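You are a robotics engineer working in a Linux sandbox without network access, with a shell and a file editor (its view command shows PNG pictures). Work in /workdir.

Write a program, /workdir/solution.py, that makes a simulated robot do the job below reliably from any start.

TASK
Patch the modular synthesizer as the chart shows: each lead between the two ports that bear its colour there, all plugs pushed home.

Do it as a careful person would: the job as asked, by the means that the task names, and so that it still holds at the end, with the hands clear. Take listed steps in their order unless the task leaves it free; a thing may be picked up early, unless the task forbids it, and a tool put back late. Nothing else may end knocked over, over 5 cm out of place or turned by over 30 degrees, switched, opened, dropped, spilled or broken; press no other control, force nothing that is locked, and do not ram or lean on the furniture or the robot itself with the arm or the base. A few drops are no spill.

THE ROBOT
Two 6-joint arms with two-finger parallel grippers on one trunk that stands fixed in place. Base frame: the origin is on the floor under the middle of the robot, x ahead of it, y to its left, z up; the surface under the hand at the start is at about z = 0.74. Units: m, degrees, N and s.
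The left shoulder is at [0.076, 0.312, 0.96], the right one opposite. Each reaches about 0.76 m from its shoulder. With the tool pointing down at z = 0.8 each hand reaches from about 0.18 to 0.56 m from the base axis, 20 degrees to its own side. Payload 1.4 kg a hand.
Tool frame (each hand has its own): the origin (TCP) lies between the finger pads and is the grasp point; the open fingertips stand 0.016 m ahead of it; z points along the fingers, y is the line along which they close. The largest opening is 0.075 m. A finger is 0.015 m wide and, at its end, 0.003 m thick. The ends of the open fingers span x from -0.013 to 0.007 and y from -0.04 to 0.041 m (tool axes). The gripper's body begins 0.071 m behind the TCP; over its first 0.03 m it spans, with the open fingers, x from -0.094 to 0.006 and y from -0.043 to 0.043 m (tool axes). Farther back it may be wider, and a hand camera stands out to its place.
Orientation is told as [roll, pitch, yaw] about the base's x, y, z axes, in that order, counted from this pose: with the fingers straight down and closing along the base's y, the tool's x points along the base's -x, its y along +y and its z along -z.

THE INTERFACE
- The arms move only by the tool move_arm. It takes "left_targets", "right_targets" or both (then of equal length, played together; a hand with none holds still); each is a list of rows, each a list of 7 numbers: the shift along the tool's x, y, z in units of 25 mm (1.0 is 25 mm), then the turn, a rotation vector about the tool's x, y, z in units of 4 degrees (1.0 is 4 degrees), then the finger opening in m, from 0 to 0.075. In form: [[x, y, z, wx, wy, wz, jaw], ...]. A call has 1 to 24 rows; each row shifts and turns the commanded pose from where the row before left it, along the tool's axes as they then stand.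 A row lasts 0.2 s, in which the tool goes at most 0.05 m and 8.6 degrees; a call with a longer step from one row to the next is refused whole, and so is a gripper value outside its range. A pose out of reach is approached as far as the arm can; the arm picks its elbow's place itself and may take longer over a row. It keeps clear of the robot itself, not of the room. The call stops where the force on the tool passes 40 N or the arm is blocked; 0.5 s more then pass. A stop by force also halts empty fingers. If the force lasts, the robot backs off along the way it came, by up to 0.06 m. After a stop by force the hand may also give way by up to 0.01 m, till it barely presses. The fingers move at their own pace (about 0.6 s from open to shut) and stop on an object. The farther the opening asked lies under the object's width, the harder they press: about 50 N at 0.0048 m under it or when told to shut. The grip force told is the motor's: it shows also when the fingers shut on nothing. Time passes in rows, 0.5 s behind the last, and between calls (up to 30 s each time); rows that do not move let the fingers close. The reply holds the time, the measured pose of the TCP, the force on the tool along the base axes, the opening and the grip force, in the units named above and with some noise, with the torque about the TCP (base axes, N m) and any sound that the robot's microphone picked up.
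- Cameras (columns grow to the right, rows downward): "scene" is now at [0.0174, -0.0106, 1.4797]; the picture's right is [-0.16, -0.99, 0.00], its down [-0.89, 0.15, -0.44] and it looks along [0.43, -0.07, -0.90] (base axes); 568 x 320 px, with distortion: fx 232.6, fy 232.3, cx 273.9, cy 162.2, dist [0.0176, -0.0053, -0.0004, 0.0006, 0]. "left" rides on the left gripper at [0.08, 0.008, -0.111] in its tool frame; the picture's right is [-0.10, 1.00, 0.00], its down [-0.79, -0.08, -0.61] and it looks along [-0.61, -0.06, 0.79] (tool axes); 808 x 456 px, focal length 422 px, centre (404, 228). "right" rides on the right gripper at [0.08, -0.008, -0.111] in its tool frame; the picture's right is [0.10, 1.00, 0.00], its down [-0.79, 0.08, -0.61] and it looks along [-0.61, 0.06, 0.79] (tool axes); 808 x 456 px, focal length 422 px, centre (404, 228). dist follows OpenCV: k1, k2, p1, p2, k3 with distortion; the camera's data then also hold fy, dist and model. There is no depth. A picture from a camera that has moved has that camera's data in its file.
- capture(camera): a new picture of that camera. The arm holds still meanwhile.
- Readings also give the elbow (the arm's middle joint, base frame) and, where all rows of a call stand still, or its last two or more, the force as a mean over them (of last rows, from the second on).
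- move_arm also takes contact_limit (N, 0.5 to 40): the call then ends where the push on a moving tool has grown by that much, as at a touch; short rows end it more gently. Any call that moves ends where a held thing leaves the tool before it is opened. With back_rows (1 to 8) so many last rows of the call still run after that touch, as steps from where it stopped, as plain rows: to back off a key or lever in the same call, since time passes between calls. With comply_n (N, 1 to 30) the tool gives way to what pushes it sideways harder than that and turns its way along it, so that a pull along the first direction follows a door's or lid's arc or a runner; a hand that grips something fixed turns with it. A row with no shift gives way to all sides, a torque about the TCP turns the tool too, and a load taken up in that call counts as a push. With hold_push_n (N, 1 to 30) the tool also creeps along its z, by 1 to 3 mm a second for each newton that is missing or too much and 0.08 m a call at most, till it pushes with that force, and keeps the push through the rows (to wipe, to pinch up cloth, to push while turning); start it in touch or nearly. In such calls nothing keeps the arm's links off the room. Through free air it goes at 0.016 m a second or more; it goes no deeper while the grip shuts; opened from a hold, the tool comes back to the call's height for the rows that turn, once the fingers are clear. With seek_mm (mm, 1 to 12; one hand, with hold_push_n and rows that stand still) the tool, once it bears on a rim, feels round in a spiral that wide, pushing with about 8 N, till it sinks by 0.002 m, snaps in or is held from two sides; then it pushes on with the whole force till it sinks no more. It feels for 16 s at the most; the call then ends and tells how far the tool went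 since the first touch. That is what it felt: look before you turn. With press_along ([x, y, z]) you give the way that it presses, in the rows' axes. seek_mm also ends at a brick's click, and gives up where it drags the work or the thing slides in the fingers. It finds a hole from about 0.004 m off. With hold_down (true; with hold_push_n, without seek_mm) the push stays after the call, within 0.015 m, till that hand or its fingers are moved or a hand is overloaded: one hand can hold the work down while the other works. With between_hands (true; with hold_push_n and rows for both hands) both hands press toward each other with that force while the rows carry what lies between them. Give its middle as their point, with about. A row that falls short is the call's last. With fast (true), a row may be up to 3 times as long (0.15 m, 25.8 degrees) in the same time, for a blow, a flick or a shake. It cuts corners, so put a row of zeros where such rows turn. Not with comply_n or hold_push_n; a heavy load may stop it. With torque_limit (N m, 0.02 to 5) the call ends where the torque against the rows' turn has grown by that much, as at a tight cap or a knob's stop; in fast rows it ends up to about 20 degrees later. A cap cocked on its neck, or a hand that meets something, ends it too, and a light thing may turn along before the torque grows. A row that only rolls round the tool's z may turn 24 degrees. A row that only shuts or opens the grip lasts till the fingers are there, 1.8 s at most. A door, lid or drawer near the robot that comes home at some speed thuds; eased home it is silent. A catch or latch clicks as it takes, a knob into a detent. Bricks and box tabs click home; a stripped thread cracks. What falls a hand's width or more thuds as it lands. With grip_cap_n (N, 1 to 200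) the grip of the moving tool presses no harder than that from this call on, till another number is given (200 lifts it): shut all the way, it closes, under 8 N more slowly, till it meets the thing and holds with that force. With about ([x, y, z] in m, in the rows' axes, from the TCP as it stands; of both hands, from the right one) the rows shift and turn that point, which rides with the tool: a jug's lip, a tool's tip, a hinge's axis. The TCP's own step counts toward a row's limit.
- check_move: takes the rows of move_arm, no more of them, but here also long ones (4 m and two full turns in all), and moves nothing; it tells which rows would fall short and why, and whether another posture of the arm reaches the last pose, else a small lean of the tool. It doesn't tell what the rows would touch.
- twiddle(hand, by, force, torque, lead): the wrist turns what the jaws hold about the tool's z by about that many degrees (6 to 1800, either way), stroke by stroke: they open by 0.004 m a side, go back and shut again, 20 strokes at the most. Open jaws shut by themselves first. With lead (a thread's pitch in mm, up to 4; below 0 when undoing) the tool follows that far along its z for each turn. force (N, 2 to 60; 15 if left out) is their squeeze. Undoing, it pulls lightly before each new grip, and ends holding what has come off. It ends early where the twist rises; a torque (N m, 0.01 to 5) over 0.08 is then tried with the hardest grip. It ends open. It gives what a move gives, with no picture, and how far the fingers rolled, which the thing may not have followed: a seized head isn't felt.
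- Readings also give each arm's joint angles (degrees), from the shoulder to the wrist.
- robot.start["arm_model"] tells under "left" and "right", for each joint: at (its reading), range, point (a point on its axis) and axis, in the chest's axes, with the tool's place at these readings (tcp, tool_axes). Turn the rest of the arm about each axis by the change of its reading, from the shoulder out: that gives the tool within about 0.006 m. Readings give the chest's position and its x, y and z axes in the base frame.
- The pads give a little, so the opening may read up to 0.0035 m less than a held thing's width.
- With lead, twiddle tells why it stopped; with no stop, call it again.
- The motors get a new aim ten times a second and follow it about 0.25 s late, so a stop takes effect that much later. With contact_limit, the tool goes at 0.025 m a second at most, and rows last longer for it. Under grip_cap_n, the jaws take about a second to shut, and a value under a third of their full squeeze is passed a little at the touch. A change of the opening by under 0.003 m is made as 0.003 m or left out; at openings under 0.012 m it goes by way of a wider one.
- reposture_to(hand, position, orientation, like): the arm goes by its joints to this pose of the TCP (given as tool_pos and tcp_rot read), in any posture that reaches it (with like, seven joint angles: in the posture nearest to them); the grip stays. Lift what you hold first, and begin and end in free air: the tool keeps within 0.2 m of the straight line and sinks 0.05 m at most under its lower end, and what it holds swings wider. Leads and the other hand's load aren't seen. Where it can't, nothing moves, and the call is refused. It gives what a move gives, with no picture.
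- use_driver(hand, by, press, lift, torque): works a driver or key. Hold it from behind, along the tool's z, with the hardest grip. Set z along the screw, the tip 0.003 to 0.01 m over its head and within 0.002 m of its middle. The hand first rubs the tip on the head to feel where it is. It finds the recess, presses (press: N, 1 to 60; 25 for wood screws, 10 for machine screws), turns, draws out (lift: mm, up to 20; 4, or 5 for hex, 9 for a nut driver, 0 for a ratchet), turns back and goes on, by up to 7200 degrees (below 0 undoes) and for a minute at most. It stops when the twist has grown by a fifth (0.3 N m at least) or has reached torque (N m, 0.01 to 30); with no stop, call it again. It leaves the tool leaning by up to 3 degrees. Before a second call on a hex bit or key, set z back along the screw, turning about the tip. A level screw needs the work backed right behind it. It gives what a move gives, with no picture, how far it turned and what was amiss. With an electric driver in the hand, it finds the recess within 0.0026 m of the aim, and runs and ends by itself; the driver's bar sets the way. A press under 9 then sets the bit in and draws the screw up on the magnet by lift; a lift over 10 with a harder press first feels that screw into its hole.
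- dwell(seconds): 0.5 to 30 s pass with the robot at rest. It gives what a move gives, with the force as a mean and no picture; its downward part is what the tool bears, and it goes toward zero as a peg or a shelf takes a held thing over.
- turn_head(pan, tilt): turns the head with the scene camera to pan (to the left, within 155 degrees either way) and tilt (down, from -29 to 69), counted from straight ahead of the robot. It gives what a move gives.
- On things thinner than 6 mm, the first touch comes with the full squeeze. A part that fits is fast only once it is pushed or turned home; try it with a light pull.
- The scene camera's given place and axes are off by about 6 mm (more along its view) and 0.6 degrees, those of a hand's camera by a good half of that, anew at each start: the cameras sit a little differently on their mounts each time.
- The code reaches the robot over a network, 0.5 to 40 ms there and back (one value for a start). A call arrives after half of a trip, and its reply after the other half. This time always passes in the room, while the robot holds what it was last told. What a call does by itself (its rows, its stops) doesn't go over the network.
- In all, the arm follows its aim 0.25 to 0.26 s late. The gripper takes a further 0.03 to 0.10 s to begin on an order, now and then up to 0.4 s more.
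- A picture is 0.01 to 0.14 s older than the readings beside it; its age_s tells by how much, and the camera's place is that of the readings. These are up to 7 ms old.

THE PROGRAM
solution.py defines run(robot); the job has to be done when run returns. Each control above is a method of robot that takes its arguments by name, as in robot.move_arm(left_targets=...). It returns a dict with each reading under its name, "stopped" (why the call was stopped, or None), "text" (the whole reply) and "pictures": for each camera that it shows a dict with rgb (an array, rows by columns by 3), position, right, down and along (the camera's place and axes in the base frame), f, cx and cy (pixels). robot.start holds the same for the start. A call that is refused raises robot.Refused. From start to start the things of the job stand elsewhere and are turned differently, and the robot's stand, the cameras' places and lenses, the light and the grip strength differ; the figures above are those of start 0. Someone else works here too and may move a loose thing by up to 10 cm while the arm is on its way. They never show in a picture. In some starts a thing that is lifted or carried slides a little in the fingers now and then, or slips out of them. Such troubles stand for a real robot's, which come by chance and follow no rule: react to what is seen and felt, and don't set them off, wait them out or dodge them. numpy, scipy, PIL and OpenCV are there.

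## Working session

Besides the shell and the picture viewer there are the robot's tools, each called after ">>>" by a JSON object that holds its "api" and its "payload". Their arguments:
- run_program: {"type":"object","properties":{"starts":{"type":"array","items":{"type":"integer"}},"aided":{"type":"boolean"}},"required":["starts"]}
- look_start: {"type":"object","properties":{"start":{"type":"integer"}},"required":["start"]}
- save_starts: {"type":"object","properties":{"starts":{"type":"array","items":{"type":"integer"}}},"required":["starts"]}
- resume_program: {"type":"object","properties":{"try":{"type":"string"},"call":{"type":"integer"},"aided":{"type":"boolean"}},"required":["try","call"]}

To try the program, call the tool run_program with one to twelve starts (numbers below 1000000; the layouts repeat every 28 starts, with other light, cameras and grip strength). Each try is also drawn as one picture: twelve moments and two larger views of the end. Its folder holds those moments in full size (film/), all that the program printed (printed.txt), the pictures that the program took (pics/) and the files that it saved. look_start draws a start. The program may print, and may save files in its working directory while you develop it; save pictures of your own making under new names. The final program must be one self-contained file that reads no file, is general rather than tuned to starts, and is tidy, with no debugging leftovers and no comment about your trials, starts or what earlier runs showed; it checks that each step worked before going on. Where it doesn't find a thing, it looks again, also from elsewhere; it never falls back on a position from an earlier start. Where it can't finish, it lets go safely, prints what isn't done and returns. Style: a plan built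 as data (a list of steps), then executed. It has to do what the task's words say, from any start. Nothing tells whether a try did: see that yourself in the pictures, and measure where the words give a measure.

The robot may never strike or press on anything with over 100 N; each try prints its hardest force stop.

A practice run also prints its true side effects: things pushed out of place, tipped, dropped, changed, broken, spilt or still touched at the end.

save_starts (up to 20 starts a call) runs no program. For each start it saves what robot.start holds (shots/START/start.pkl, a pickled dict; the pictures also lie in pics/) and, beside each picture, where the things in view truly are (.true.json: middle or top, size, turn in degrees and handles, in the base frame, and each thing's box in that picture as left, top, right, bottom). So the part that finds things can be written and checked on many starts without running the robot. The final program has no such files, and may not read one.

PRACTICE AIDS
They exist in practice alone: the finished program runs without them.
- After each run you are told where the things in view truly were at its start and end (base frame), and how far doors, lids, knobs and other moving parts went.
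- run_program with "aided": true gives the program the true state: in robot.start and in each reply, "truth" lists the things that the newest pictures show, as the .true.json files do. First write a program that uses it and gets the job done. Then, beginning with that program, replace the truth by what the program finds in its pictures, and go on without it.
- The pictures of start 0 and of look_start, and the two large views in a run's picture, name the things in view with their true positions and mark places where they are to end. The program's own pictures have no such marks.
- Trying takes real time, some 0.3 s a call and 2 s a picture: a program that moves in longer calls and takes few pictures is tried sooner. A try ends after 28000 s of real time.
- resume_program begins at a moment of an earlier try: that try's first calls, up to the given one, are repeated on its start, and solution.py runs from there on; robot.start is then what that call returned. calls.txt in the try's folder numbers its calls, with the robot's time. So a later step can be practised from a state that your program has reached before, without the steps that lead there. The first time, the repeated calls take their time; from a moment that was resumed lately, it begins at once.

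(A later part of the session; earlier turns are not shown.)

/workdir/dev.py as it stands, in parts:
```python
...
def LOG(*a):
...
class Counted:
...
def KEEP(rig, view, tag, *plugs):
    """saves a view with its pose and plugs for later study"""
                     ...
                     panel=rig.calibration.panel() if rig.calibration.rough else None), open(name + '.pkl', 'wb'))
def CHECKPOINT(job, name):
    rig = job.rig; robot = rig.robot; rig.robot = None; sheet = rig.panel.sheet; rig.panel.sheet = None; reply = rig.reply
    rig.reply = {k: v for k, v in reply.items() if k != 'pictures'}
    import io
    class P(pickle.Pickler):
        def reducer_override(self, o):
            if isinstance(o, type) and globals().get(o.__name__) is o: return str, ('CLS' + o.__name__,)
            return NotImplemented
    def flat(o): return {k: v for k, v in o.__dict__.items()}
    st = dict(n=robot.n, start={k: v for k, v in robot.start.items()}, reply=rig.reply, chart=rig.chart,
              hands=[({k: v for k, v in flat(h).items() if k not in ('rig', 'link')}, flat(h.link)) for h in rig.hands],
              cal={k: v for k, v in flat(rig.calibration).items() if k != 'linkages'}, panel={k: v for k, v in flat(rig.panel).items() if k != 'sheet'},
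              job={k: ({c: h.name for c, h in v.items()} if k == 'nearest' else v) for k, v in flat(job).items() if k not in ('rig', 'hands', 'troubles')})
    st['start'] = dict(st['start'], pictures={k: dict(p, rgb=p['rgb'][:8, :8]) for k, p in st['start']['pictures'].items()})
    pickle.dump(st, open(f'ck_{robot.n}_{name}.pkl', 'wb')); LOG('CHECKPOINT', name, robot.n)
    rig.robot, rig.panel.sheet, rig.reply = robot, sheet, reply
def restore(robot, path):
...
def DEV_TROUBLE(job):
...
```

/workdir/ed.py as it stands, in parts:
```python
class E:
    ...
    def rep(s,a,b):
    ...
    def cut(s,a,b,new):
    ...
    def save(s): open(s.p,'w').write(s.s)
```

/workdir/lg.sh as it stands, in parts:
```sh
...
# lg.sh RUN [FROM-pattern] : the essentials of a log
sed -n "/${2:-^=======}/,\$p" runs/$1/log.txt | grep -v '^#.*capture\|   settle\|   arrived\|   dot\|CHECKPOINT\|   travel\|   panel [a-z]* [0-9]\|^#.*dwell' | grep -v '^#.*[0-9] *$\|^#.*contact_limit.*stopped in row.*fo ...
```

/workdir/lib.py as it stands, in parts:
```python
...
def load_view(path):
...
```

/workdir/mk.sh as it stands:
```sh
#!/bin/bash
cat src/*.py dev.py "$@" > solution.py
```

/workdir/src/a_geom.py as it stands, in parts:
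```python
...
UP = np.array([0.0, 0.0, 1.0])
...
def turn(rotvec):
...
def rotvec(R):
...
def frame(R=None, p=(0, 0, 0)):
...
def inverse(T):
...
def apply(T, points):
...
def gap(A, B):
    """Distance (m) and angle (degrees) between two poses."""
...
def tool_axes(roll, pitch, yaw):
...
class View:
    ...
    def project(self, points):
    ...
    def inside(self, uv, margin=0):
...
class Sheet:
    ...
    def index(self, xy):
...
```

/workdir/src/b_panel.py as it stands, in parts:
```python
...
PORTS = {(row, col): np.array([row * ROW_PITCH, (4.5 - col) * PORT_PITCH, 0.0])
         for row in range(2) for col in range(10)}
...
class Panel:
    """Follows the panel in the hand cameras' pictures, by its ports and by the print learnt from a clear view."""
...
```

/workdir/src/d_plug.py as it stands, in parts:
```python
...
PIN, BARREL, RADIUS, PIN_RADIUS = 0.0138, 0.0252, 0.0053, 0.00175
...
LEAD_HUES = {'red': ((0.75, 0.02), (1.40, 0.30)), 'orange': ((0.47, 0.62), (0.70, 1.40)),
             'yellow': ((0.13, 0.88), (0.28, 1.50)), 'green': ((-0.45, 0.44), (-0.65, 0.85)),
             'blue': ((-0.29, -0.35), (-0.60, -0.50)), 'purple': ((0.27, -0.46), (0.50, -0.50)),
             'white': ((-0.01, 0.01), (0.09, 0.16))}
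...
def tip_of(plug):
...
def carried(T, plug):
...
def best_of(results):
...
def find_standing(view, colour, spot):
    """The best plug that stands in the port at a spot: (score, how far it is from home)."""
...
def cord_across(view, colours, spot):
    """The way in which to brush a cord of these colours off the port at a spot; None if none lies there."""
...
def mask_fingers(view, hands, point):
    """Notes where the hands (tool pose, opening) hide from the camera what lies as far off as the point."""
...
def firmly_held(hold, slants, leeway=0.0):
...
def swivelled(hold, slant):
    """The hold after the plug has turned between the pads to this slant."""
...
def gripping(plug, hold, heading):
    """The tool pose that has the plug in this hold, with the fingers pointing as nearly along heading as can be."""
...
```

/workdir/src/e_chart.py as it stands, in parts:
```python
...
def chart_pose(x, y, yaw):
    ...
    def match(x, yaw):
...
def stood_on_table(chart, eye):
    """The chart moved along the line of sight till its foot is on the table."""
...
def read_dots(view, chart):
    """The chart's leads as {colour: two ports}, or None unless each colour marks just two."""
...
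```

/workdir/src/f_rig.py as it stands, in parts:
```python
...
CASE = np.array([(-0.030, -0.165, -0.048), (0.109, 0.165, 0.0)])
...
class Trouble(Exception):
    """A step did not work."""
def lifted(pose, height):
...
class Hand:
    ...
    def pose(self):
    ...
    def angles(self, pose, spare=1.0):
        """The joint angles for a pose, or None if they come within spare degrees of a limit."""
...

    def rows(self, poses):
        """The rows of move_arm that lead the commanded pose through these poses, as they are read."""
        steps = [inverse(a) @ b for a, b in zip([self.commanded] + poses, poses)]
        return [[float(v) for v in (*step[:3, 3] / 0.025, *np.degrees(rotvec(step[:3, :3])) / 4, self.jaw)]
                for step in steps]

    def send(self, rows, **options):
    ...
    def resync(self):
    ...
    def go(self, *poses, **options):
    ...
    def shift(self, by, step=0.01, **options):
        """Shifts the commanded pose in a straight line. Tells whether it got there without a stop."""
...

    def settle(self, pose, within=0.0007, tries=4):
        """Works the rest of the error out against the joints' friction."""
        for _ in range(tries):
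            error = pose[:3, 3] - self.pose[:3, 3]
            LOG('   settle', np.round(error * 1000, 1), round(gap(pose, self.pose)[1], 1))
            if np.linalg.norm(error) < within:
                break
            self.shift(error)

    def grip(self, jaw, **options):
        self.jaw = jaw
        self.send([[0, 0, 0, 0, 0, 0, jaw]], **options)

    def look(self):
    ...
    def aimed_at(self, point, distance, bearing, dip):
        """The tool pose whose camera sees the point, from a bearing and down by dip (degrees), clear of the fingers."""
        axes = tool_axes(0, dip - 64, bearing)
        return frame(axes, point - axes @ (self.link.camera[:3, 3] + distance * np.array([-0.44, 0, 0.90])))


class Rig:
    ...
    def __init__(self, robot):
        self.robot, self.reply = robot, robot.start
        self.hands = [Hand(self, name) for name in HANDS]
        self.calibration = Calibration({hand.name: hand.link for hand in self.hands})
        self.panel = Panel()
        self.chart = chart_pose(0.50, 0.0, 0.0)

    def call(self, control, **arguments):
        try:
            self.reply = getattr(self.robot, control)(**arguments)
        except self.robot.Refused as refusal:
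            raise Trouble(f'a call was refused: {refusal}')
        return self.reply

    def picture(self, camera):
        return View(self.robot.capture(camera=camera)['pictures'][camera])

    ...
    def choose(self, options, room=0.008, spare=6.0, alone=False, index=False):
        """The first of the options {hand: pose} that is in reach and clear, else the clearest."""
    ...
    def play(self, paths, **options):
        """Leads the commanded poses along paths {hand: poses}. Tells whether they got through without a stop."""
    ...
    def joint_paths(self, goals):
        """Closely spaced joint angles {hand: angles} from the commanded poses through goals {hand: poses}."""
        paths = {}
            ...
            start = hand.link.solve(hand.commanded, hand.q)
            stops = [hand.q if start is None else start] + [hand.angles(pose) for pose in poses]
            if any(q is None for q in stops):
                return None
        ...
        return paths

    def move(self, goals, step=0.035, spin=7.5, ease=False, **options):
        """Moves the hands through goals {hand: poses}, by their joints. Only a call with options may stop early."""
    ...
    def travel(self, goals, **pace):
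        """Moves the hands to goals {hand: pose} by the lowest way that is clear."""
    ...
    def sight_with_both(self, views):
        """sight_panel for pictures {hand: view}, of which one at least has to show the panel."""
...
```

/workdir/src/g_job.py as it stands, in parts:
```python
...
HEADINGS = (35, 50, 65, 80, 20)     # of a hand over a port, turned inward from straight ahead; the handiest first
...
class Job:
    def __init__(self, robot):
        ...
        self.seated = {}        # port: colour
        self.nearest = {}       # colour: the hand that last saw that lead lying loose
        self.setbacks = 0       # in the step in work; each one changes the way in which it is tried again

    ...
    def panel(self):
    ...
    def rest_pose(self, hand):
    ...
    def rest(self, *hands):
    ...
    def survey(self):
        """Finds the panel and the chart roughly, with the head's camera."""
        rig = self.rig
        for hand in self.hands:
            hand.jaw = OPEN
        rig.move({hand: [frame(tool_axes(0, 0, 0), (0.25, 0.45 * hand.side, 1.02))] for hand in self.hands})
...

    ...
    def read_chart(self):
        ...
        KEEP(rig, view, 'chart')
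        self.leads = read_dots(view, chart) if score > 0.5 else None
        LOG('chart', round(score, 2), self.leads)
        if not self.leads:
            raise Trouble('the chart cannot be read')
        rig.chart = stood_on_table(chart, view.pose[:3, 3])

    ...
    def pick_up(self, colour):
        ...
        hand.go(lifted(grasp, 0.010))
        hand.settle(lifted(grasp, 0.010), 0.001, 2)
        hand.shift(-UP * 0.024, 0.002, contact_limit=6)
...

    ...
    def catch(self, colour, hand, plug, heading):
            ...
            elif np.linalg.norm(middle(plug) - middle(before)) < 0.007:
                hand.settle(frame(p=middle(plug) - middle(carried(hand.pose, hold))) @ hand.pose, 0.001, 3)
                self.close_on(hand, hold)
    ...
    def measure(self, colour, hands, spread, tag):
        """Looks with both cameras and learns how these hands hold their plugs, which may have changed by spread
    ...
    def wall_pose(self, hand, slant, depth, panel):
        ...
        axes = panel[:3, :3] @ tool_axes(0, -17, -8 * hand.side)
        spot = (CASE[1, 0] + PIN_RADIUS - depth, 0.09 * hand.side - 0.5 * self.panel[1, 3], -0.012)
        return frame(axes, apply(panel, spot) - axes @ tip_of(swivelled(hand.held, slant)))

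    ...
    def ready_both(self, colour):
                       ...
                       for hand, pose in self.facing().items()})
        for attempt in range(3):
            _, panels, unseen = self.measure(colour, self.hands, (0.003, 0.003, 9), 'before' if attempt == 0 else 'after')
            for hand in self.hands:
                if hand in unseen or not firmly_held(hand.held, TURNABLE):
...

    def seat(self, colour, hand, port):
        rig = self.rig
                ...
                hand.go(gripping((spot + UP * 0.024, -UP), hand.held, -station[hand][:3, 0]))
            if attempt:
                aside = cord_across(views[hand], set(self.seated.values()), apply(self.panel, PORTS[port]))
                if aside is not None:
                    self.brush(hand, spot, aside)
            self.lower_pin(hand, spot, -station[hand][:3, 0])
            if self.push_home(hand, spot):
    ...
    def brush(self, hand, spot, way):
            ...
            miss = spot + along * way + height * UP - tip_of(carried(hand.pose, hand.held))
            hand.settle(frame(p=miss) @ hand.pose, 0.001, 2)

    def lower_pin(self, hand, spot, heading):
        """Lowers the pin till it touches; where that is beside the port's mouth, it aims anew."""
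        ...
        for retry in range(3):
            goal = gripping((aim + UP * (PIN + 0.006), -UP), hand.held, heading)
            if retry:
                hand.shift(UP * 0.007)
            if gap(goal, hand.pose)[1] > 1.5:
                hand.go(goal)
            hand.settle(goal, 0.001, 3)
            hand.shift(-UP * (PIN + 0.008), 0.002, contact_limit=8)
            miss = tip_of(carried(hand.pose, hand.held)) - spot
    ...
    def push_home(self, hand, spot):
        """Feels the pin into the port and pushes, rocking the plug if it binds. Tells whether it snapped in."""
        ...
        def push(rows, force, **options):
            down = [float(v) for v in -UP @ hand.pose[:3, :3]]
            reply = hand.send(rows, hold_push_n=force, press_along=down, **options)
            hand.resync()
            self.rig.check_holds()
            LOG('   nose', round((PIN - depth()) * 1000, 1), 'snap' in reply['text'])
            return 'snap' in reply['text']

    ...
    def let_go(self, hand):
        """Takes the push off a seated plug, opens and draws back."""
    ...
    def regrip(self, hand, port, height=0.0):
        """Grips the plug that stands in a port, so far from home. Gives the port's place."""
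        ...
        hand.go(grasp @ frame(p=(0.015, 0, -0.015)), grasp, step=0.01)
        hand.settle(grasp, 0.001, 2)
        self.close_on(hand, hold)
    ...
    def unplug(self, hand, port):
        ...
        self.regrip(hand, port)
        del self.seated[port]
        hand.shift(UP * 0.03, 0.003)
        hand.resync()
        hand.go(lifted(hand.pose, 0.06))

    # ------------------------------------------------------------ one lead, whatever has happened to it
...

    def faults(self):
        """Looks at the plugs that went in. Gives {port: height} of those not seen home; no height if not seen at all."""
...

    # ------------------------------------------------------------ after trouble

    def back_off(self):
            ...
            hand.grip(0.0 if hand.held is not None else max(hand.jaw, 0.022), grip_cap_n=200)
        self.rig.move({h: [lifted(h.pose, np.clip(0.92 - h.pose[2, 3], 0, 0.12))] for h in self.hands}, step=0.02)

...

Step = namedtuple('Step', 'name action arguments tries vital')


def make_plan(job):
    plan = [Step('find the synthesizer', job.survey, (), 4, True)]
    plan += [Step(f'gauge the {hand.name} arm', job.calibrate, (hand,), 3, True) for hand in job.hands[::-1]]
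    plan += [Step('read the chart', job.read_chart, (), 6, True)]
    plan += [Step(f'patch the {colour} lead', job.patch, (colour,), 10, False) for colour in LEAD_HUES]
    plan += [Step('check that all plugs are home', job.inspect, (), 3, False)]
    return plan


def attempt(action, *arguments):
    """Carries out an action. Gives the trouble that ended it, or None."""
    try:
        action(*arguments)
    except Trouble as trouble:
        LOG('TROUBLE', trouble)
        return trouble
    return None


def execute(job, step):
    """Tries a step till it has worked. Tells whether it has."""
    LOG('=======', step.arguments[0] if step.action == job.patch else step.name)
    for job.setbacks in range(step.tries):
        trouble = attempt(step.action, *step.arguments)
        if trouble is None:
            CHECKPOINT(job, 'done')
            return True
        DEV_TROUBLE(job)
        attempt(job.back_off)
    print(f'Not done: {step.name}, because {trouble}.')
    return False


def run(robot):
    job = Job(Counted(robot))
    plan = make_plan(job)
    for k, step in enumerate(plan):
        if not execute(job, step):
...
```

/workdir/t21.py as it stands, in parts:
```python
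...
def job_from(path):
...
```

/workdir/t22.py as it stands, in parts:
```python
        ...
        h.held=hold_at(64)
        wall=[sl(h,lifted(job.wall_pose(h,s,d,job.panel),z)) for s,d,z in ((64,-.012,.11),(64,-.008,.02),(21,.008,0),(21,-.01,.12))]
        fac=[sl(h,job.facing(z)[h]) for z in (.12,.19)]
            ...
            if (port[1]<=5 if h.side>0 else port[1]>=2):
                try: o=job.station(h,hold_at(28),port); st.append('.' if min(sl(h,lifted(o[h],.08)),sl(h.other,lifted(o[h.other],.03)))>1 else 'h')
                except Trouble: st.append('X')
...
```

```bash
cd /workdir; cat ed.py; cat x2.py; ls runs/041_start53019/ck*over* runs/041_start86022/ck*over* runs/040_start1011/ck*over* | sort -t_ -k4 -n | awk -F/ '{print $2,$3}' | sort -V | awk '!s[$1]++'
python - <<'E'
from ed import E
e=E('src/f_rig.py')
e.rep('''    def rows(self, poses):''','''    def in_reach(self, pose, about=np.zeros(3)):
        """The pose, tipped forward about a point of the tool frame as far as the arm needs to get there."""
        for tilt in np.radians(np.arange(0, 33, 4)):
            tipped = pose @ frame(turn((0, -tilt, 0)), about) @ frame(p=-about)
            if self.angles(tipped, 3.0) is not None:
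                return tipped
        return pose

    def rows(self, poses):''')
e.rep('''        axes = tool_axes(0, dip - 64, bearing)
        return frame(axes, point - axes @ (self.link.camera[:3, 3] + distance * np.array([-0.44, 0, 0.90])))''','''        axes, aim = tool_axes(0, dip - 64, bearing), self.link.camera[:3, 3] + distance * np.array([-0.44, 0, 0.90])
        return self.in_reach(frame(axes, point - axes @ aim), aim)''')
e.rep('''            stops = [hand.q if start is None else start] + [hand.angles(pose) for pose in poses]''','''            stops = [hand.q if start is None else start]
            stops += [hand.angles(pose) for pose in (*map(hand.in_reach, poses[:-1]), poses[-1])]''')
e.save()
e=E('src/g_job.py')
e.rep('''        spot = (CASE[1, 0] + PIN_RADIUS - depth, 0.09 * hand.side - 0.5 * self.panel[1, 3], -0.012)
        return frame(axes, apply(panel, spot) - axes @ tip_of(swivelled(hand.held, slant)))''','''        spot = (CASE[1, 0] + PIN_RADIUS - depth, 0.09 * hand.side - np.clip(self.panel[1, 3] / 2, -0.05, 0.05), -0.012)
        tip = tip_of(swivelled(hand.held, slant))
        return hand.in_reach(frame(axes, apply(panel, spot) - axes @ tip), tip)''')
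e.save()
E
sed -i 's/sl(h,lifted(job.wall_pose(h,s,d,job.panel),z))/sl(h,h.in_reach(lifted(job.wall_pose(h,s,d,job.panel),z)))/; s/min(sl(h,lifted(o\[h\],.08)),sl(h.other,lifted(o\[h.other\],.03)))/min(sl(h,h.in_reach(lifted(o[h],.08))),sl(h.other,h.other.in_reach(lifted(o[h.other],.03))))/' t22.py; python t22.py
```

```text
class E:
    def __init__(s,p): s.p='/workdir/'+p; s.s=open(s.p).read()
    def rep(s,a,b):
        assert s.s.count(a)==1,(s.s.count(a),a); s.s=s.s.replace(a,b); return s
    def cut(s,a,b,new):
        i=s.s.index(a); j=s.s.index(b,i) if b else len(s.s); s.s=s.s[:i]+new+s.s[j:]; return s
    def save(s): open(s.p,'w').write(s.s)

def run(robot):
    job = restore(robot, '/workdir/runs/037_start2/ck_121_over.pkl'); rig = job.rig
    LOG('======= orange')
    for hand, port in zip(job.hands, job.leads['orange']): job.seat('orange', hand, port)
040_start1011 ck_66_over.pkl
041_start53019 ck_63_over.pkl
041_start86022 ck_71_over.pkl
--- 0.26 0 6
l cal [25, 36, 38, 48, 34] wall [37, 56, 58, 34] fac [39, 23] ............
r cal [26, 36, 38, 48, 34] wall [37, 55, 61, 34] fac [40, 24] ................
--- 0.26 -0.08 -8
l cal [16, 23, 29, 40, 26] wall [32, 50, 56, 30] fac [38, 22] ............
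r cal [30, 43, 42, 43, 39] wall [40, 60, 52, 37] fac [40, 24] ................
--- 0.26 0.05 0
l cal [28, 40, 40, 50, 37] wall [38, 57, 57, 35] fac [39, 23] ............
r cal [21, 30, 34, 44, 30] wall [36, 54, 59, 33] fac [39, 23] ................
--- 0.35 -0.11 0
l cal [6, 23, 15, 34, 11] wall [17, 38, 46, 18] fac [33, 17] ............
r cal [30, 40, 38, 51, 35] wall [32, 51, 57, 31] fac [39, 24] ................
--- 0.36 -0.04 -10
l cal [14, 19, 23, 43, 20] wall [11, 36, 46, 16] fac [35, 19] ............
r cal [25, 32, 34, 53, 31] wall [31, 49, 55, 29] fac [38, 22] ................
--- 0.38 -0.05 6
l cal [11, 5, 22, 42, 18] wall [20, 40, 48, 20] fac [33, 17] ............
r cal [24, 32, 31, 52, 28] wall [21, 42, 50, 22] fac [37, 21] ................
--- 0.38 -0.06 -12
l cal [6, 21, 15, 40, 12] wall [24, 24, 40, 14] fac [33, 17] ............
r cal [26, 32, 34, 54, 31] wall [28, 47, 53, 27] fac [37, 22] ................
--- 0.39 -0.12 -10
l cal [11, 25, 18, 27, 5] wall [22, 37, 30, 28] fac [29, 12] ............
r cal [29, 36, 35, 57, 33] wall [28, 47, 54, 28] fac [37, 22] ................
--- 0.39 0.03 10
l cal [21, 26, 30, 51, 27] wall [24, 43, 50, 24] fac [35, 19] ............
r cal [12, 16, 20, 44, 17] wall [28, 29, 42, 19] fac [34, 18] ................
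--- 0.42 -0.05 0
l cal [11, 27, 12, 39, 7] wall [22, 23, 38, 11] fac [29, 13] ............
r cal [20, 26, 26, 51, 23] wall [21, 34, 45, 12] fac [34, 18] ................
--- 0.35 -0.16 0
l cal [10, 31, 9, 22, 7] wall [12, 29, 39, 16] fac [30, 14] ............
r cal [32, 42, 39, 45, 37] wall [35, 53, 60, 33] fac [40, 24] ................
--- 0.35 0.1 0
l cal [29, 38, 36, 53, 34] wall [31, 49, 56, 30] fac [39, 23] ............
r cal [10, 11, 18, 37, 14] wall [20, 41, 48, 21] fac [34, 18] ................
```

```bash
cd /workdir; sed -i 's/if self.angles(tipped, 3.0) is not None/if self.angles(tipped, 6.0) is not None/' src/f_rig.py; cat > x2.py <<'E'

def settle_full(hand, pose, tries, gain=1.0):
    for _ in range(tries):
        d, a = gap(pose, hand.pose)
        if d < 0.001 and a < 0.7: break
        now = hand.pose
        R = turn(gain * rotvec(pose[:3, :3] @ now[:3, :3].T))
        hand.rig.play({hand: [frame(R @ hand.commanded[:3, :3], hand.commanded[:3, 3] + pose[:3, 3] - now[:3, 3])]})

def settle_tip(hand, tip, tries):
    for _ in range(tries):
        error = tip - tip_of(carried(hand.pose, hand.held))
        if np.linalg.norm(error) < 0.001: break
        hand.shift(error)

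def run(robot):
    here = os.getcwd().split('start')[-1]
    ck = {'53019': '041_start53019/ck_63_over', '86022': '041_start86022/ck_71_over', '1011': '040_start1011/ck_66_over'}[here]
    job = restore(robot, f'/workdir/runs/{ck}.pkl'); rig = job.rig
    for hand, port in [(job.hands[0], p) for p in ((0, 0), (0, 2), (1, 1), (0, 4), (1, 5))] + [(job.hands[1], p) for p in ((1, 2), (0, 3), (0, 7), (1, 9))]:
        station = job.station(hand, hand.held, port)
        heading = -station[hand][:3, 0]
        for variant in ('old', 'two', 'full', 'tip'):
            rig.move({h: [lifted(pose, 0.05 if h is hand else 0.03), pose] for h, pose in station.items()})
            if variant == 'old':
                views, panels, _ = job.measure('red', [hand], (0.002, 0.0012, 4), 'seat')
                spot = apply(panels[hand], PORTS[port])
            aim = spot - 0.0005 * heading * (1, 1, 0)
            n = rig.robot.n
            for height in {'old': (0.006,), 'two': (0.007, 0.002), 'full': (0.007, 0.002), 'tip': (0.007, 0.002)}[variant]:
                goal = gripping((aim + UP * (PIN + height), -UP), hand.held, heading)
                if gap(goal, hand.pose)[1] > 1.5 and height > 0.004: hand.go(goal)
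                if variant == 'full': settle_full(hand, goal, 3)
                elif variant == 'tip': settle_tip(hand, aim + UP * height, 3)
                else: hand.settle(goal, 0.001, 3)
            pre = tip_of(carried(hand.pose, hand.held)) - spot
            hand.shift(-UP * (PIN * 0.5 + height + 0.002), 0.002, contact_limit=8)
            miss = tip_of(carried(hand.pose, hand.held)) - spot
            LOG('RESULT', hand.name, port, variant, rig.robot.n - n, np.round(pre * 1000, 1), np.round(miss * 1000, 1), np.round(carried(hand.pose, hand.held)[1][:2] * 57.3, 1))
            hand.shift(UP * 0.025, 0.005); hand.resync()
E
./mk.sh x2.py
```

```text
(no output)
```

>>> {"api": "resume_program", "payload": {"try": "041_start53019", "call": 63}}

```text
start 53019: the program ran to its end; ended at 366 s after 236 calls; force stops 0; side effects: red patch a is still touched; red patch b is still touched; red patch is still touched; picture: runs/042_start53019/film.png
truly, at the start (base frame, m): red patch lead middle [0.315, 0.354, 0.751]; red plug middle [0.296, 0.258, 0.754], turned 31.0 degrees; red plug middle [0.334, 0.258, 0.754], turned 90.0 degrees; orange patch lead middle [0.387, 0.355, 0.751]; orange plug middle [0.368, 0.258, 0.754], turned 38.0 degrees; orange plug middle [0.406, 0.258, 0.754], turned 161.0 degrees; yellow patch lead middle [0.342, -0.362, 0.751]; yellow plug middle [0.33, -0.265, 0.754], turned 88.0 degrees; yellow plug middle [0.368, -0.267, 0.754], turned 139.0 degrees; green patch lead middle [0.412, -0.367, 0.751]; green plug middle [0.4, -0.269, 0.754], turned 160.0 degrees; green plug middle [0.438, -0.272, 0.754], turned 17.0 degrees; blue patch lead middle [0.243, 0.355, 0.751]; blue plug middle [0.224, 0.258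, 0.754], turned 38.0 degrees; blue plug middle [0.262, 0.258, 0.754], turned 50.0 degrees; purple patch lead middle [0.203, -0.353, 0.751]
truly, at the end (base frame, m): red patch lead middle [0.378, -0.064, 0.893]; red plug middle [0.329, -0.134, 0.826], turned 116.0 degrees; red plug middle [0.329, 0.011, 0.865], turned 140.0 degrees; orange patch lead middle [0.388, 0.355, 0.751]; orange plug middle [0.368, 0.258, 0.754], turned 19.0 degrees; orange plug middle [0.406, 0.258, 0.755], turned 127.0 degrees; yellow patch lead middle [0.342, -0.362, 0.751]; yellow plug middle [0.33, -0.265, 0.754], turned 88.0 degrees; yellow plug middle [0.368, -0.267, 0.754], turned 139.0 degrees; green patch lead middle [0.412, -0.367, 0.751]; green plug middle [0.4, -0.269, 0.754], turned 160.0 degrees; green plug middle [0.438, -0.272, 0.754], turned 17.0 degrees; blue patch lead middle [0.244, 0.355, 0.751]; blue plug middle [0.224, 0.258, 0.755], turned 15.0 degrees; blue plug middle [0.262, 0.258, 0.754], turned 23.0 degrees; purple patch lead middle [0.203, -0.353, 0.751]
```

>>> {"api": "resume_program", "payload": {"try": "041_start86022", "call": 71}}

```text
start 86022: the program ran to its end; ended at 380 s after 254 calls; force stops 0; side effects: red patch a is still touched; red patch b is still touched; red patch is still touched; picture: runs/043_start86022/film.png
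truly, at the start (base frame, m): red patch lead middle [0.396, 0.338, 0.751]; red plug middle [0.353, 0.25, 0.754], turned 16.0 degrees; red plug middle [0.389, 0.24, 0.754], turned 74.0 degrees; orange patch lead middle [0.466, 0.32, 0.751]; orange plug middle [0.422, 0.231, 0.754], turned 23.0 degrees; orange plug middle [0.459, 0.221, 0.754], turned 146.0 degrees; yellow patch lead middle [0.375, -0.426, 0.751]; yellow plug middle [0.363, -0.328, 0.754], turned 88.0 degrees; yellow plug middle [0.401, -0.331, 0.754], turned 140.0 degrees; green patch lead middle [0.445, -0.431, 0.751]; green plug middle [0.433, -0.333, 0.754], turned 161.0 degrees; green plug middle [0.471, -0.335, 0.754], turned 17.0 degrees; blue patch lead middle [0.327, 0.357, 0.751]; blue plug middle [0.283, 0.269, 0.754], turned 23.0 degrees; blue plug middle [0.32, 0.259, 0.754], turned 35.0 degrees; purple patch lead middle [0.236, -0.417, 0.751]
truly, at the end (base frame, m): red patch lead middle [0.397, -0.113, 0.864]; red plug middle [0.367, -0.048, 0.87], turned 142.0 degrees; red plug middle [0.365, -0.198, 0.835], turned 96.0 degrees; orange patch lead middle [0.466, 0.32, 0.751]; orange plug middle [0.422, 0.231, 0.755], turned 2.0 degrees; orange plug middle [0.459, 0.221, 0.754], turned 137.0 degrees; yellow patch lead middle [0.375, -0.426, 0.751]; yellow plug middle [0.363, -0.328, 0.754], turned 88.0 degrees; yellow plug middle [0.401, -0.331, 0.754], turned 140.0 degrees; green patch lead middle [0.445, -0.431, 0.751]; green plug middle [0.433, -0.333, 0.754], turned 161.0 degrees; green plug middle [0.471, -0.335, 0.754], turned 17.0 degrees; blue patch lead middle [0.327, 0.357, 0.751]; blue plug middle [0.283, 0.269, 0.754], turned 40.0 degrees; blue plug middle [0.32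, 0.259, 0.754], turned 107.0 degrees; purple patch lead middle [0.236, -0.417, 0.751]
```

```bash
cd /workdir; cat > t23.py <<'E'
import sys,re,glob,numpy as np
for run in sys.argv[1:]:
    rows={}
    for l in open(glob.glob(f'runs/{run}*/log.txt')[0]):
        if l.startswith('RESULT'):
            m=re.match(r'RESULT (\w+) (\(.*?\)) (\w+) (\d+) \[(.*?)\] \[(.*?)\] \[(.*?)\]',l)
            rows.setdefault(m[3],[]).append((int(m[4]),*[np.array(m[k].split(),float) for k in (5,6,7)]))
    print(run)
    for v,r in rows.items():
        print(f'{v:5s} calls {np.mean([x[0] for x in r]):.1f} pre',np.round([np.hypot(*x[1][:2]) for x in r],1),'\n      miss',np.round([np.hypot(*x[2][:2]) for x in r],1),'z',np.round([x[2][2] for x in r]).astype(int),'tilt',np.round(np.mean([np.hypot(*x[3]) for x in r]),1))
E
python t23.py 042 043
```

```text
042
old   calls 2.8 pre [0.6 1.7 0.6 1.9 1.1 1.3 1.3 0.6 0.5] 
      miss [0.3 1.2 0.8 0.6 0.5 1.4 2.  0.2 0.4] z [-7 -9 -1 -7 -7 -5 -7 -8 -6] tilt 0.5
two   calls 5.1 pre [1.5 1.6 0.9 0.9 0.9 0.8 1.2 0.4 1.3] 
      miss [1.  0.8 2.  1.3 0.9 0.4 1.3 1.4 1. ] z [-8 -8  0 -6 -2 -5 -9 -2 -6] tilt 0.4
full  calls 3.6 pre [1.  0.8 0.3 0.7 0.8 0.4 0.2 0.4 1.1] 
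      miss [0.6 0.7 0.4 1.6 0.3 0.3 1.  0.9 0.6] z [-8 -7 -5 -8 -6 -8 -8 -8 -8] tilt 0.2
tip   calls 4.8 pre [1.8 0.4 0.6 1.2 0.3 0.8 0.4 0.3 0.4] 
      miss [1.8 0.6 0.6 0.8 0.3 0.4 1.2 0.5 0.1] z [ 0 -7 -7 -1 -7 -8 -7 -8 -8] tilt 0.5
043
old   calls 3.7 pre [1.5 1.2 1.  0.8 0.7 1.1 1.1 1.3 0.9] 
      miss [1.6 1.1 1.1 1.2 1.1 0.4 1.5 0.6 2.4] z [-5 -2 -9 -5 -8 -4 -4 -6  0] tilt 0.5
two   calls 4.6 pre [0.7 1.3 1.9 1.7 0.9 1.  0.9 0.9 0.6] 
      miss [0.4 0.7 1.  0.9 0.4 0.4 0.6 0.4 0.9] z [-5 -6  0 -1 -5 -6 -6 -8 -8] tilt 0.5
full  calls 5.0 pre [0.3 0.6 0.2 0.8 1.4 0.6 0.3 0.7 0.1] 
      miss [1.4 1.1 1.3 1.4 0.2 0.4 1.2 1.  0.6] z [-6 -8  0 -6 -6 -7 -8 -6 -8] tilt 0.2
tip   calls 5.0 pre [1.3 0.5 0.4 0.1 0.8 1.3 0.5 1.4 0.9] 
      miss [1.7 0.5 2.1 0.3 0.7 0.8 0.2 0.4 1.3] z [-8 -8 -8 -8 -7 -6 -5 -6 -1] tilt 0.5
```

```bash
cd /workdir; cat > t24.py <<'E'
from t21 import *
for d in sorted(glob.glob('runs/04[01]_*')):
    fs=sorted(glob.glob(d+'/v*end*.pkl'))
    if not fs: continue
    job=job_from(sorted(glob.glob(d+'/ck_*done.pkl'),key=lambda s:int(s.split('ck_')[1].split('_')[0]))[5]); P=job.rig.panel; P.sheet=Panel().sheet
    used={p:c for c,ps in job.leads.items() for p in ps}
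    out=[]
    for f in fs[:6]:
        v=load_view(f); pan=v.meta['panel']
        places,shifts=P.match(v,inverse(v.pose)@pan,0.003)
        empty=[p for p,xy in PORTS.items() if (np.linalg.norm(places-xy,axis=1)<1e-4).any()]
        sc={p:find_standing(v,c,apply(pan,PORTS[p])) for p,c in used.items()}
        out.append(f"{len([p for p in empty if p not in used])}{[p for p in empty if p in used] or ''} {[(p,round(s,2),round(h*1000,1)) for p,(s,h) in sc.items() if (s<0.36 and v.inside(v.project(apply(pan,PORTS[p])),10)) or (s>0.3 and h>0.0015)] or ''}")
    print(d[5:],' | '.join(out))
E
python t24.py | sed 's/np.float64//g' | cut -c1-420
```

```text
040_start1009 3[(0, 3), (1, 5)] [((1, 2), np.float32(0.28), (0.0))] | 4 [((1, 2), np.float32(0.26), (-0.5)), ((1, 9), np.float32(0.3), (0.0))]
040_start1010 4[(0, 2), (0, 3), (0, 4), (1, 4), (1, 5), (1, 6)] 
040_start1011 4[(0, 2), (1, 4)] 
040_start1012 5[(0, 1), (0, 2), (0, 3), (1, 6)] 
040_start1014 4[(0, 1), (0, 2), (0, 3)] [((1, 2), np.float32(0.22), (0.0))] | 3[(0, 2), (0, 3), (1, 5)] [((1, 4), np.float32(0.34), (-1.0)), ((0, 6), np.float32(0.49), (2.0)), ((1, 9), np.float32(0.25), (0.0))]
040_start1015 4[(0, 3), (0, 4), (1, 4), (1, 5), (1, 6)] 
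041_start108024 3[(1, 5)] [((1, 2), np.float32(0.34), (-0.5))] | 4[(1, 5)] [((1, 2), np.float32(0.32), (0.0)), ((1, 9), np.float32(0.31), (0.0))] | 4[(1, 5)] [((1, 2), np.float32(0.15), (0.0)), ((1, 0), np.float32(0.48), (2.5)), ((1, 4), np.float32(0.23), (0.0))] | 3 
041_start20016 4[(0, 1), (0, 2), (0, 3), (0, 4), (1, 0), (1, 4), (1, 5), (1, 6)] 
041_start219025 4[(0, 1), (0, 2), (0, 3), (1, 4)] 
041_start53019 3[(0, 1), (0, 2), (1, 6)] [((1, 4), np.float32(0.49), (2.5))] | 2[(0, 1), (1, 5)] [((1, 9), np.float32(0.34), (-0.5))]
041_start64020 4[(0, 1), (0, 2), (0, 3), (1, 4), (1, 5)] [((1, 2), np.float32(0.34), (0.0)), ((1, 0), np.float32(0.52), (2.5))] | 3[(0, 2), (1, 4), (1, 5)] [((1, 2), np.float32(0.33), (0.0)), ((1, 9), np.float32(0.31), (0.0))] | 3[(0, 3), (0, 4), (1, 5)] [((1, 2), np.float32(0.22), (-1.0)), ((1, 0), np.float32(0.47), (2.5)), ((1, 4), np.float32(0.3), (-1.0))] | 3[(0, 2), (0, 3), (1, 4), (1, 5)] [((0, 0), np.float32(0
041_start75021 4[(0, 1), (0, 2), (1, 4), (1, 6), (1, 8)] [((1, 9), np.float32(0.36), (1.0))]
041_start86022 4[(0, 1), (0, 2), (0, 3), (0, 4), (1, 6)] [((1, 2), np.float32(0.21), (0.0))] | 4[(0, 2)] [((1, 2), np.float32(0.28), (0.0)), ((1, 4), np.float32(0.36), (-0.5)), ((1, 6), np.float32(0.34), (0.0)), ((1, 9), np.float32(0.26), (0.0))] | 3[(0, 3), (0, 4), (1, 5), (1, 6)] [((1, 2), np.float32(0.13), (2.5)), ((1, 0), np.float32(0.52), (2.5)), ((1, 4), np.float32(0.33), (0.0))] | 4[(0, 0), (0, 1), (0, 2), (0,
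041_start97023 4[(0, 2), (0, 3)] 
```

```bash
cd /workdir; cat > t25.py <<'E'
import re,glob,sys,numpy as np
for f in sorted(sum([glob.glob(f'runs/{r}*/log.txt') for r in sys.argv[1:]],[])):
    cur=None; groups=[]; first={}
    for l in open(f):
        if l.startswith('======='): cur=l.split()[1]
        if 'capture' in l: groups.append([])
        m=re.match(r'\s+plug (\w+) ([\d.]+) \[(.*?)\]',l)
        if m and float(m[2])>0.5: groups[-1].append((m[1],np.array(m[3].split(),float)))
    seen={}
    for g in groups:
        for c in {c for c,_ in g}:
            ps=[p for k,p in g if k==c]
            if c in seen:
                d=min(np.linalg.norm((a-b)[:2]) for a in ps for b in seen[c])
                if d>0.012: print(f,c,round(d,3),len(ps),len(seen[c]))
            seen[c]=ps
E
python t25.py 035 037 040 041; cat runs/041_start97023/calls.txt | head -3; ls runs/041_start97023 | grep -v '^v0\|^ck_'
```

```text
runs/037_start3/log.txt white 0.527 2 1
runs/041_start97023/log.txt white 0.521 2 1
1 2.8 s move_arm
2 2.8 s capture
3 6.7 s move_arm
calls.txt
film
film.png
log.txt
pics
printed.txt
solution.py
```

```bash
cd /workdir; python - <<'E'
from ed import E
e=E('src/f_rig.py')
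e.cut('''    def settle(self, pose''','''    def grip(self''','''    def settle(self, pose, tries=3):
        """Goes to a pose near by and works the rest of the error out against the joints' friction."""
        if np.any(np.greater(gap(pose, self.pose), (0.015, 2.0))):
            self.go(pose, step=0.015)
        for _ in range(tries):
            now, commanded = self.pose, self.commanded
            LOG('   settle', np.round((pose - now)[:3, 3] * 1000, 1), round(gap(pose, now)[1], 1))
            if np.all(np.less(gap(pose, now), (0.001, 0.7))):
                break
            axes = pose[:3, :3] @ now[:3, :3].T @ commanded[:3, :3]
            self.rig.play({self: [frame(axes, (commanded + pose - now)[:3, 3])]})

''')
e.rep('''        self.chart = chart_pose(0.50, 0.0, 0.0)
''','''        self.chart = chart_pose(0.50, 0.0, 0.0)
        self.pops = 0       # heard and not accounted for; a plug pops as it leaves its port
''')
e.rep('''            raise Trouble(f'a call was refused: {refusal}')
''','''            raise Trouble(f'a call was refused: {refusal}')
        self.pops += self.heard('pop')
''')
e.rep('''    def picture(self, camera):''','''    def heard(self, sound):
        return any(line.startswith('heard') and sound in line for line in self.reply['text'].splitlines())

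    def picture(self, camera):''')
e.save()
e=E('src/g_job.py')
e.rep("hand.settle(lifted(grasp, 0.010), 0.001, 2)","hand.settle(lifted(grasp, 0.010), 2)")
e.rep("@ hand.pose, 0.001, 3)","@ hand.pose)")
e.rep("hand.settle(frame(p=miss) @ hand.pose, 0.001, 2)","hand.settle(frame(p=miss) @ hand.pose, 2)")
e.rep("hand.settle(grasp, 0.001, 2)","hand.settle(grasp, 2)")
e.cut('''            goal = gripping((aim + UP * (PIN + 0.006)''','''            miss = tip_of(carried(hand.pose, hand.held)) - spot
            LOG('   nose', round((miss''','''            if retry:
                hand.shift(UP * 0.008)
            for height in (0.007, 0.0025):
                hand.settle(gripping((aim + UP * (PIN + height), -UP), hand.held, heading))
            hand.shift(-UP * (PIN + 0.0045), 0.002, contact_limit=8)
''')
e.rep('''            reply = hand.send(rows, hold_push_n=force, press_along=down, **options)''','''            hand.send(rows, hold_push_n=force, press_along=down, **options)''')
e.rep('''1), 'snap' in reply['text'])
            return 'snap' in reply['text']''','''1), self.rig.heard('snap'))
            return self.rig.heard('snap')''')
e.cut('''        rig = self.rig
        for attempt in range(3):
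            station = self.station(''','''            if attempt:
                aside''','''        for attempt in range(3):
            view, spot, heading = self.hover(colour, hand, port, np.roll(HEADINGS, -attempt))
''')
e.rep("cord_across(views[hand], set(","cord_across(view, set(")
e.rep("self.lower_pin(hand, spot, -station[hand][:3, 0])","self.lower_pin(hand, spot, heading)")
e.rep('''    def seat(self, colour, hand, port):''','''    def hover(self, colour, hand, port, headings):
        """Brings a held plug over its port. Gives the hand's view there, the port's place and the hand's heading."""
        for _ in range(3):
            station = self.station(hand, hand.held, port, headings)
            rise = np.clip(2 * np.linalg.norm((station[hand] - hand.pose)[:2, 3]), 0.02, 0.08)
            self.rig.move({h: [lifted(pose, rise if h is hand else 0.03), pose] for h, pose in station.items()})
            CHECKPOINT(self, 'over')
            views, panels, _ = self.measure(colour, [hand], (0.002, 0.0012, 4), 'seat')
            if not firmly_held(hand.held, (-5, 40), 0.0025):
                raise Trouble('the plug has slid in the fingers')
            spot = apply(panels[hand], PORTS[port])
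            error = tip_of(carried(hand.pose, hand.held)) - spot
            LOG('   tip - port', np.round(error * 1000, 1), np.round(carried(hand.pose, hand.held)[1], 2))
            if np.linalg.norm(error[:2]) < 0.012:
                return views[hand], spot, -station[hand][:3, 0]
        raise Trouble('the plug does not come over its port')

    def seat(self, colour, hand, port):''')
e.rep('''        del self.seated[port]
        hand.shift(UP * 0.03, 0.003)
''','''        del self.seated[port]
        pops = self.rig.pops
        hand.shift(UP * 0.03, 0.003)
        self.rig.pops = pops
''')
e.rep('''        self.nearest = {} ''','''        self.inspected = {}     # the same, at the last check
        self.nearest = {} ''')
e.cut('''    def faults(self):''','''    # ------------------------------------------------------------ after trouble''','''    def doubtful_plugs(self):
        """Looks at the plugs that went in. Gives {port: (score, height)} of those that are not seen to be home."""
        rig, doubtful = self.rig, dict.fromkeys(self.seated, (0.0, 0.0))
        for y, bearing, dip in ((0.06, -10, 50), (0.06, -70, 58), (0.06, 25, 56)):
            for hand in self.hands:
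                if not any(PORTS[port][1] * hand.side > 0 for port in doubtful):
                    continue
                aim, hand.jaw = apply(self.panel, (0.035, y * hand.side, 0.01)), 0.0
                rig.travel(rig.choose({hand: hand.aimed_at(aim, 0.25, bearing * hand.side, dip + more),
                                       hand.other: self.rest_pose(hand.other)} for more in (0, 6, -6, 12)))
                view = hand.look()
                rig.sight_with_both({hand: view})
                KEEP(rig, view, 'end')
                for port in list(doubtful):
                    spot = apply(self.panel, PORTS[port])
                    mask_fingers(view, [(hand.pose, hand.width)], spot)
                    score, height = find_standing(view, self.seated[port], spot)
                    LOG('   standing', port, self.seated[port], round(score, 2), round(height * 1000, 1))
                    doubtful[port] = best_of([doubtful[port], (score, height)])
                    if score > 0.36 and height < 0.0035:
                        del doubtful[port]
        self.rest()
        return doubtful

    def inspect(self):
        """Pushes home a plug that stands proud and strikes off one that is out. One that is only hidden, behind
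        others, counts as home by its snap."""
        if self.seated == self.inspected and not self.rig.pops:
            return
        doubtful = self.doubtful_plugs()
        LOG('faults', doubtful, self.rig.pops)
        for rank, (port, (score, height)) in enumerate(sorted(doubtful.items(), key=lambda item: item[1])):
            if score > 0.36:
                colour = self.seated.pop(port)
                hand = self.hands[self.leads[colour].index(port)]
                if self.push_home(hand, self.regrip(hand, port, height)):
                    self.seated[port] = colour
                self.let_go(hand)
            elif score < 0.15 or rank < self.rig.pops:
                del self.seated[port]
        self.inspected, self.rig.pops = dict(self.seated), 0

''')
e.rep('''        self.leads = read_dots(view, chart) if score > 0.5 else None
        LOG('chart', round(score, 2), self.leads)
        if not self.leads:
            raise Trouble('the chart cannot be read')
        rig.chart = stood_on_table(chart, view.pose[:3, 3])''','''        leads = read_dots(view, chart) if score > 0.5 else None
        LOG('chart', round(score, 2), leads)
        if not leads:
            raise Trouble('the chart cannot be read')
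        self.leads, rig.chart = leads, stood_on_table(chart, view.pose[:3, 3])''')
e.rep("self.rig.move({h: [lifted(h.pose, np.clip(0.92 - h.pose[2, 3], 0, 0.12))] for h in self.hands}, step=0.02)",
"self.rig.move({h: [h.in_reach(lifted(h.pose, np.clip(0.92 - h.pose[2, 3], 0, 0.12)))] for h in self.hands}, step=0.02)")
e.cut('''Step = namedtuple''',None,'''Step = namedtuple('Step', 'name action arguments tries vital')


def make_plan(job):
    """The steps in their order. The second round of patching has work only where the first has left some."""
    preparation = [Step('find the synthesizer', job.survey, (), 4, True),
                   *(Step(f'gauge the {hand.name} arm', job.calibrate, (hand,), 3, True) for hand in job.hands[::-1]),
                   Step('read the chart', job.read_chart, (), 6, True)]
    patching = [*(Step(f'patch the {colour} lead', job.patch, (colour,), 7, False) for colour in LEAD_HUES),
                Step('check that the plugs are home', job.inspect, (), 3, False)]
    return preparation + patching + patching


def attempt(action, *arguments):
    """Carries out an action. Gives the trouble that ended it, or None."""
    try:
        action(*arguments)
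    except Trouble as trouble:
        LOG('TROUBLE', trouble)
        return trouble
    return None


def execute(job, step):
    """Tries a step till it has worked. Tells whether it has."""
    LOG('=======', step.arguments[0] if step.action == job.patch else step.name)
    for job.setbacks in range(step.tries):
        trouble = attempt(step.action, *step.arguments)
        if trouble is None:
            CHECKPOINT(job, 'done')
            return True
        DEV_TROUBLE(job)
        attempt(job.back_off)
    print(f'Could not {step.name}: {trouble}.')
    return False


def run(robot):
    job = Job(Counted(robot))
    for step in make_plan(job):
        if not execute(job, step):
            attempt(job.put_down)
            if step.vital or job.holders:
                break
    attempt(job.rest)
    left = [colour for colour, ports in job.leads.items() if not set(ports) <= set(job.seated)]
    if left or not job.leads:
        print('Not patched:', ', '.join(left) or 'any lead')
''')
e.save()
e=E('dev.py')
e.rep("def CHECKPOINT(job, name):\n","def CHECKPOINT(job, name):\n    if os.path.exists(f'ck_{job.rig.robot.n}_{name}.pkl'): return\n")
e.save()
E
grep -h 'heard' runs/04[01]*/log.txt | grep -o "\['.*" | sed 's/[-0-9.]\+/N/g' | sort | uniq -c; python - <<'E'
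import pickle
st=pickle.load(open('/workdir/runs/041_start42018/ck_179_trouble.pkl','rb')); print(st['reply']['text'][-500:]); print(st['reply'].keys())
E
```

```text
      6 ['heard: pop']
    167 ['heard: snap']
     17 ['the left tool went since the first touch: [N, N, N]', 'heard: snap']
     18 ['the right tool went since the first touch: [N, N, N]', 'heard: snap']
: [-0.8, -12.2, 29.5]
right_ft_force: [-0.1, -0.3, 1.6]
right_torque: [-0.03, 0.05, -0.04]
right_gripper_width: 0.0096
right_gripper_force: 51.7
right_joint angles: [32.0, 17.3, 0.0, 100.9, 49.6, 91.3, 2.4]
right_elbow: [0.143, -0.248, 1.2118]
left joints allow a turn about the tool's z of: [130.0, -110.0]
right joints allow a turn about the tool's z of: [120.0, -120.0]
chest position: [0.0001, 0.0, 0.96]
chest axes: [[1.0, 0.0, 0.0], [0.0, 1.0, 0.0], [0.0, 0.0, 1.0]]
head pan, tilt: [1.1, 62.2]
dict_keys(['stopped', 'text', 'time', 'left_tool_pos', 'left_tcp_rot', 'left_ft_force', 'left_torque', 'left_gripper_width', 'left_gripper_force', 'left_joint angles', 'left_elbow', 'right_tool_pos', 'right_tcp_rot', 'right_ft_force', 'right_torque', 'right_gripper_width', 'right_gripper_force', 'right_joint angles', 'right_elbow', "left joints allow a turn about the tool's z of", "right joints allow a turn about the tool's z of", 'chest position', 'chest axes', 'head pan, tilt'])
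```

```bash
cd /workdir; for r in 041_start53019 041_start86022; do echo $r; grep -A0 '=======\|nose\|cord' runs/$r/log.txt | awk '/=======/{printf "\n%s:",$2} /nose/{printf " %s%s",$2,($3=="True"?"*":($3=="False"?"":"t"))} /cord/{printf " cord%s",$2}' | grep ':.'; echo; done; grep -B1 -A16 '^#378 ' runs/041_start53019/log.txt | cut -c1-170 | sed "s/{.hold_push_n[^}]*}//"
```

```text
041_start53019
red: 11.4t -1.2* 7.7t -3.0*
orange: 5.1t -2.6* 7.0t -2.3*
yellow: 12.1t 8.4t -2.9* 7.4t -2.6*
green: 14.9t 14.9t 15.2t 9.2 8.1t -1.6* 5.6t -2.1*
blue: 5.4t 0.9 -3.8 -3.4 -5.1 -4.5 -5.1 -4.3 -4.2 cord248 8.1t -2.0* 8.0t -1.6*
purple: 10.4t 1.5 -2.8 -2.0 1.9 1.9 1.9 2.0 -2.7 cord128 8.0t -1.4* 5.5t -2.3*
white: 7.1t -2.7* 8.0t -1.6*

041_start86022
red: 7.7t -1.4* 14.2t 12.5t -0.2*
orange: 15.3t 15.0t 13.7t 4.6 3.2 -1.2 -0.9 -2.7 -2.3 -2.9 -2.3 -0.4 cord0 8.4t -1.1* 7.3t -3.0*
yellow: 14.2t 11.8t -0.1* 13.3t 0.0*
green: 12.5t -0.3* 8.3t -2.3*
blue: 5.8t -3.7* 4.9t -1.9*
purple: 13.4t -0.6* 7.6t -1.9*
white: 7.4t -3.7* 5.2t -2.6*

   settle [0.5 0.5 0.7] 1.4
#378 move_arm t=505.4 {'contact_limit': 8} L 11 [0.3123, 0.0032, 0.8137] F[0.5, 0.3, 1.0] w0.0097/59.5 stopped in row 10 (left hand): the force on the tool changed by as 
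   nose 5.4 [ 0.4  0.4 -8.4]
#379 move_arm t=507.5  L 8 [0.3127, 0.0038, 0.8093] F[-4.4, 5.3, 25.0] 
   nose 0.9 False
#380 move_arm t=509.7  L 8 [0.3119, 0.0051, 0.8047] F[-6.9, 6.3, 31.1] 
   nose -3.8 False
#381 move_arm t=511.8  L 8 [0.3121, 0.0052, 0.8029] F[-7.6, 7.4, 28.0] 
   nose -3.4 False
#382 move_arm t=514.0  L 8 [0.3132, 0.0045, 0.805] F[-9.5, 8.4, 33.5] w
   nose -5.1 False
#383 move_arm t=516.1  L 8 [0.3127, 0.0063, 0.8035] F[-9.4, 8.6, 29.3] 
   nose -4.5 False
#384 move_arm t=518.3  L 8 [0.3119, 0.0043, 0.8035] F[-9.0, 9.1, 32.7] 
   nose -5.1 False
#385 move_arm t=520.4  L 8 [0.3125, 0.0051, 0.8002] F[-9.1, 6.7, 28.9] 
   nose -4.3 False
#386 move_arm t=522.6  L 8 [0.3139, 0.0041, 0.8037] F[-9.4, 7.8, 28.3] 
```

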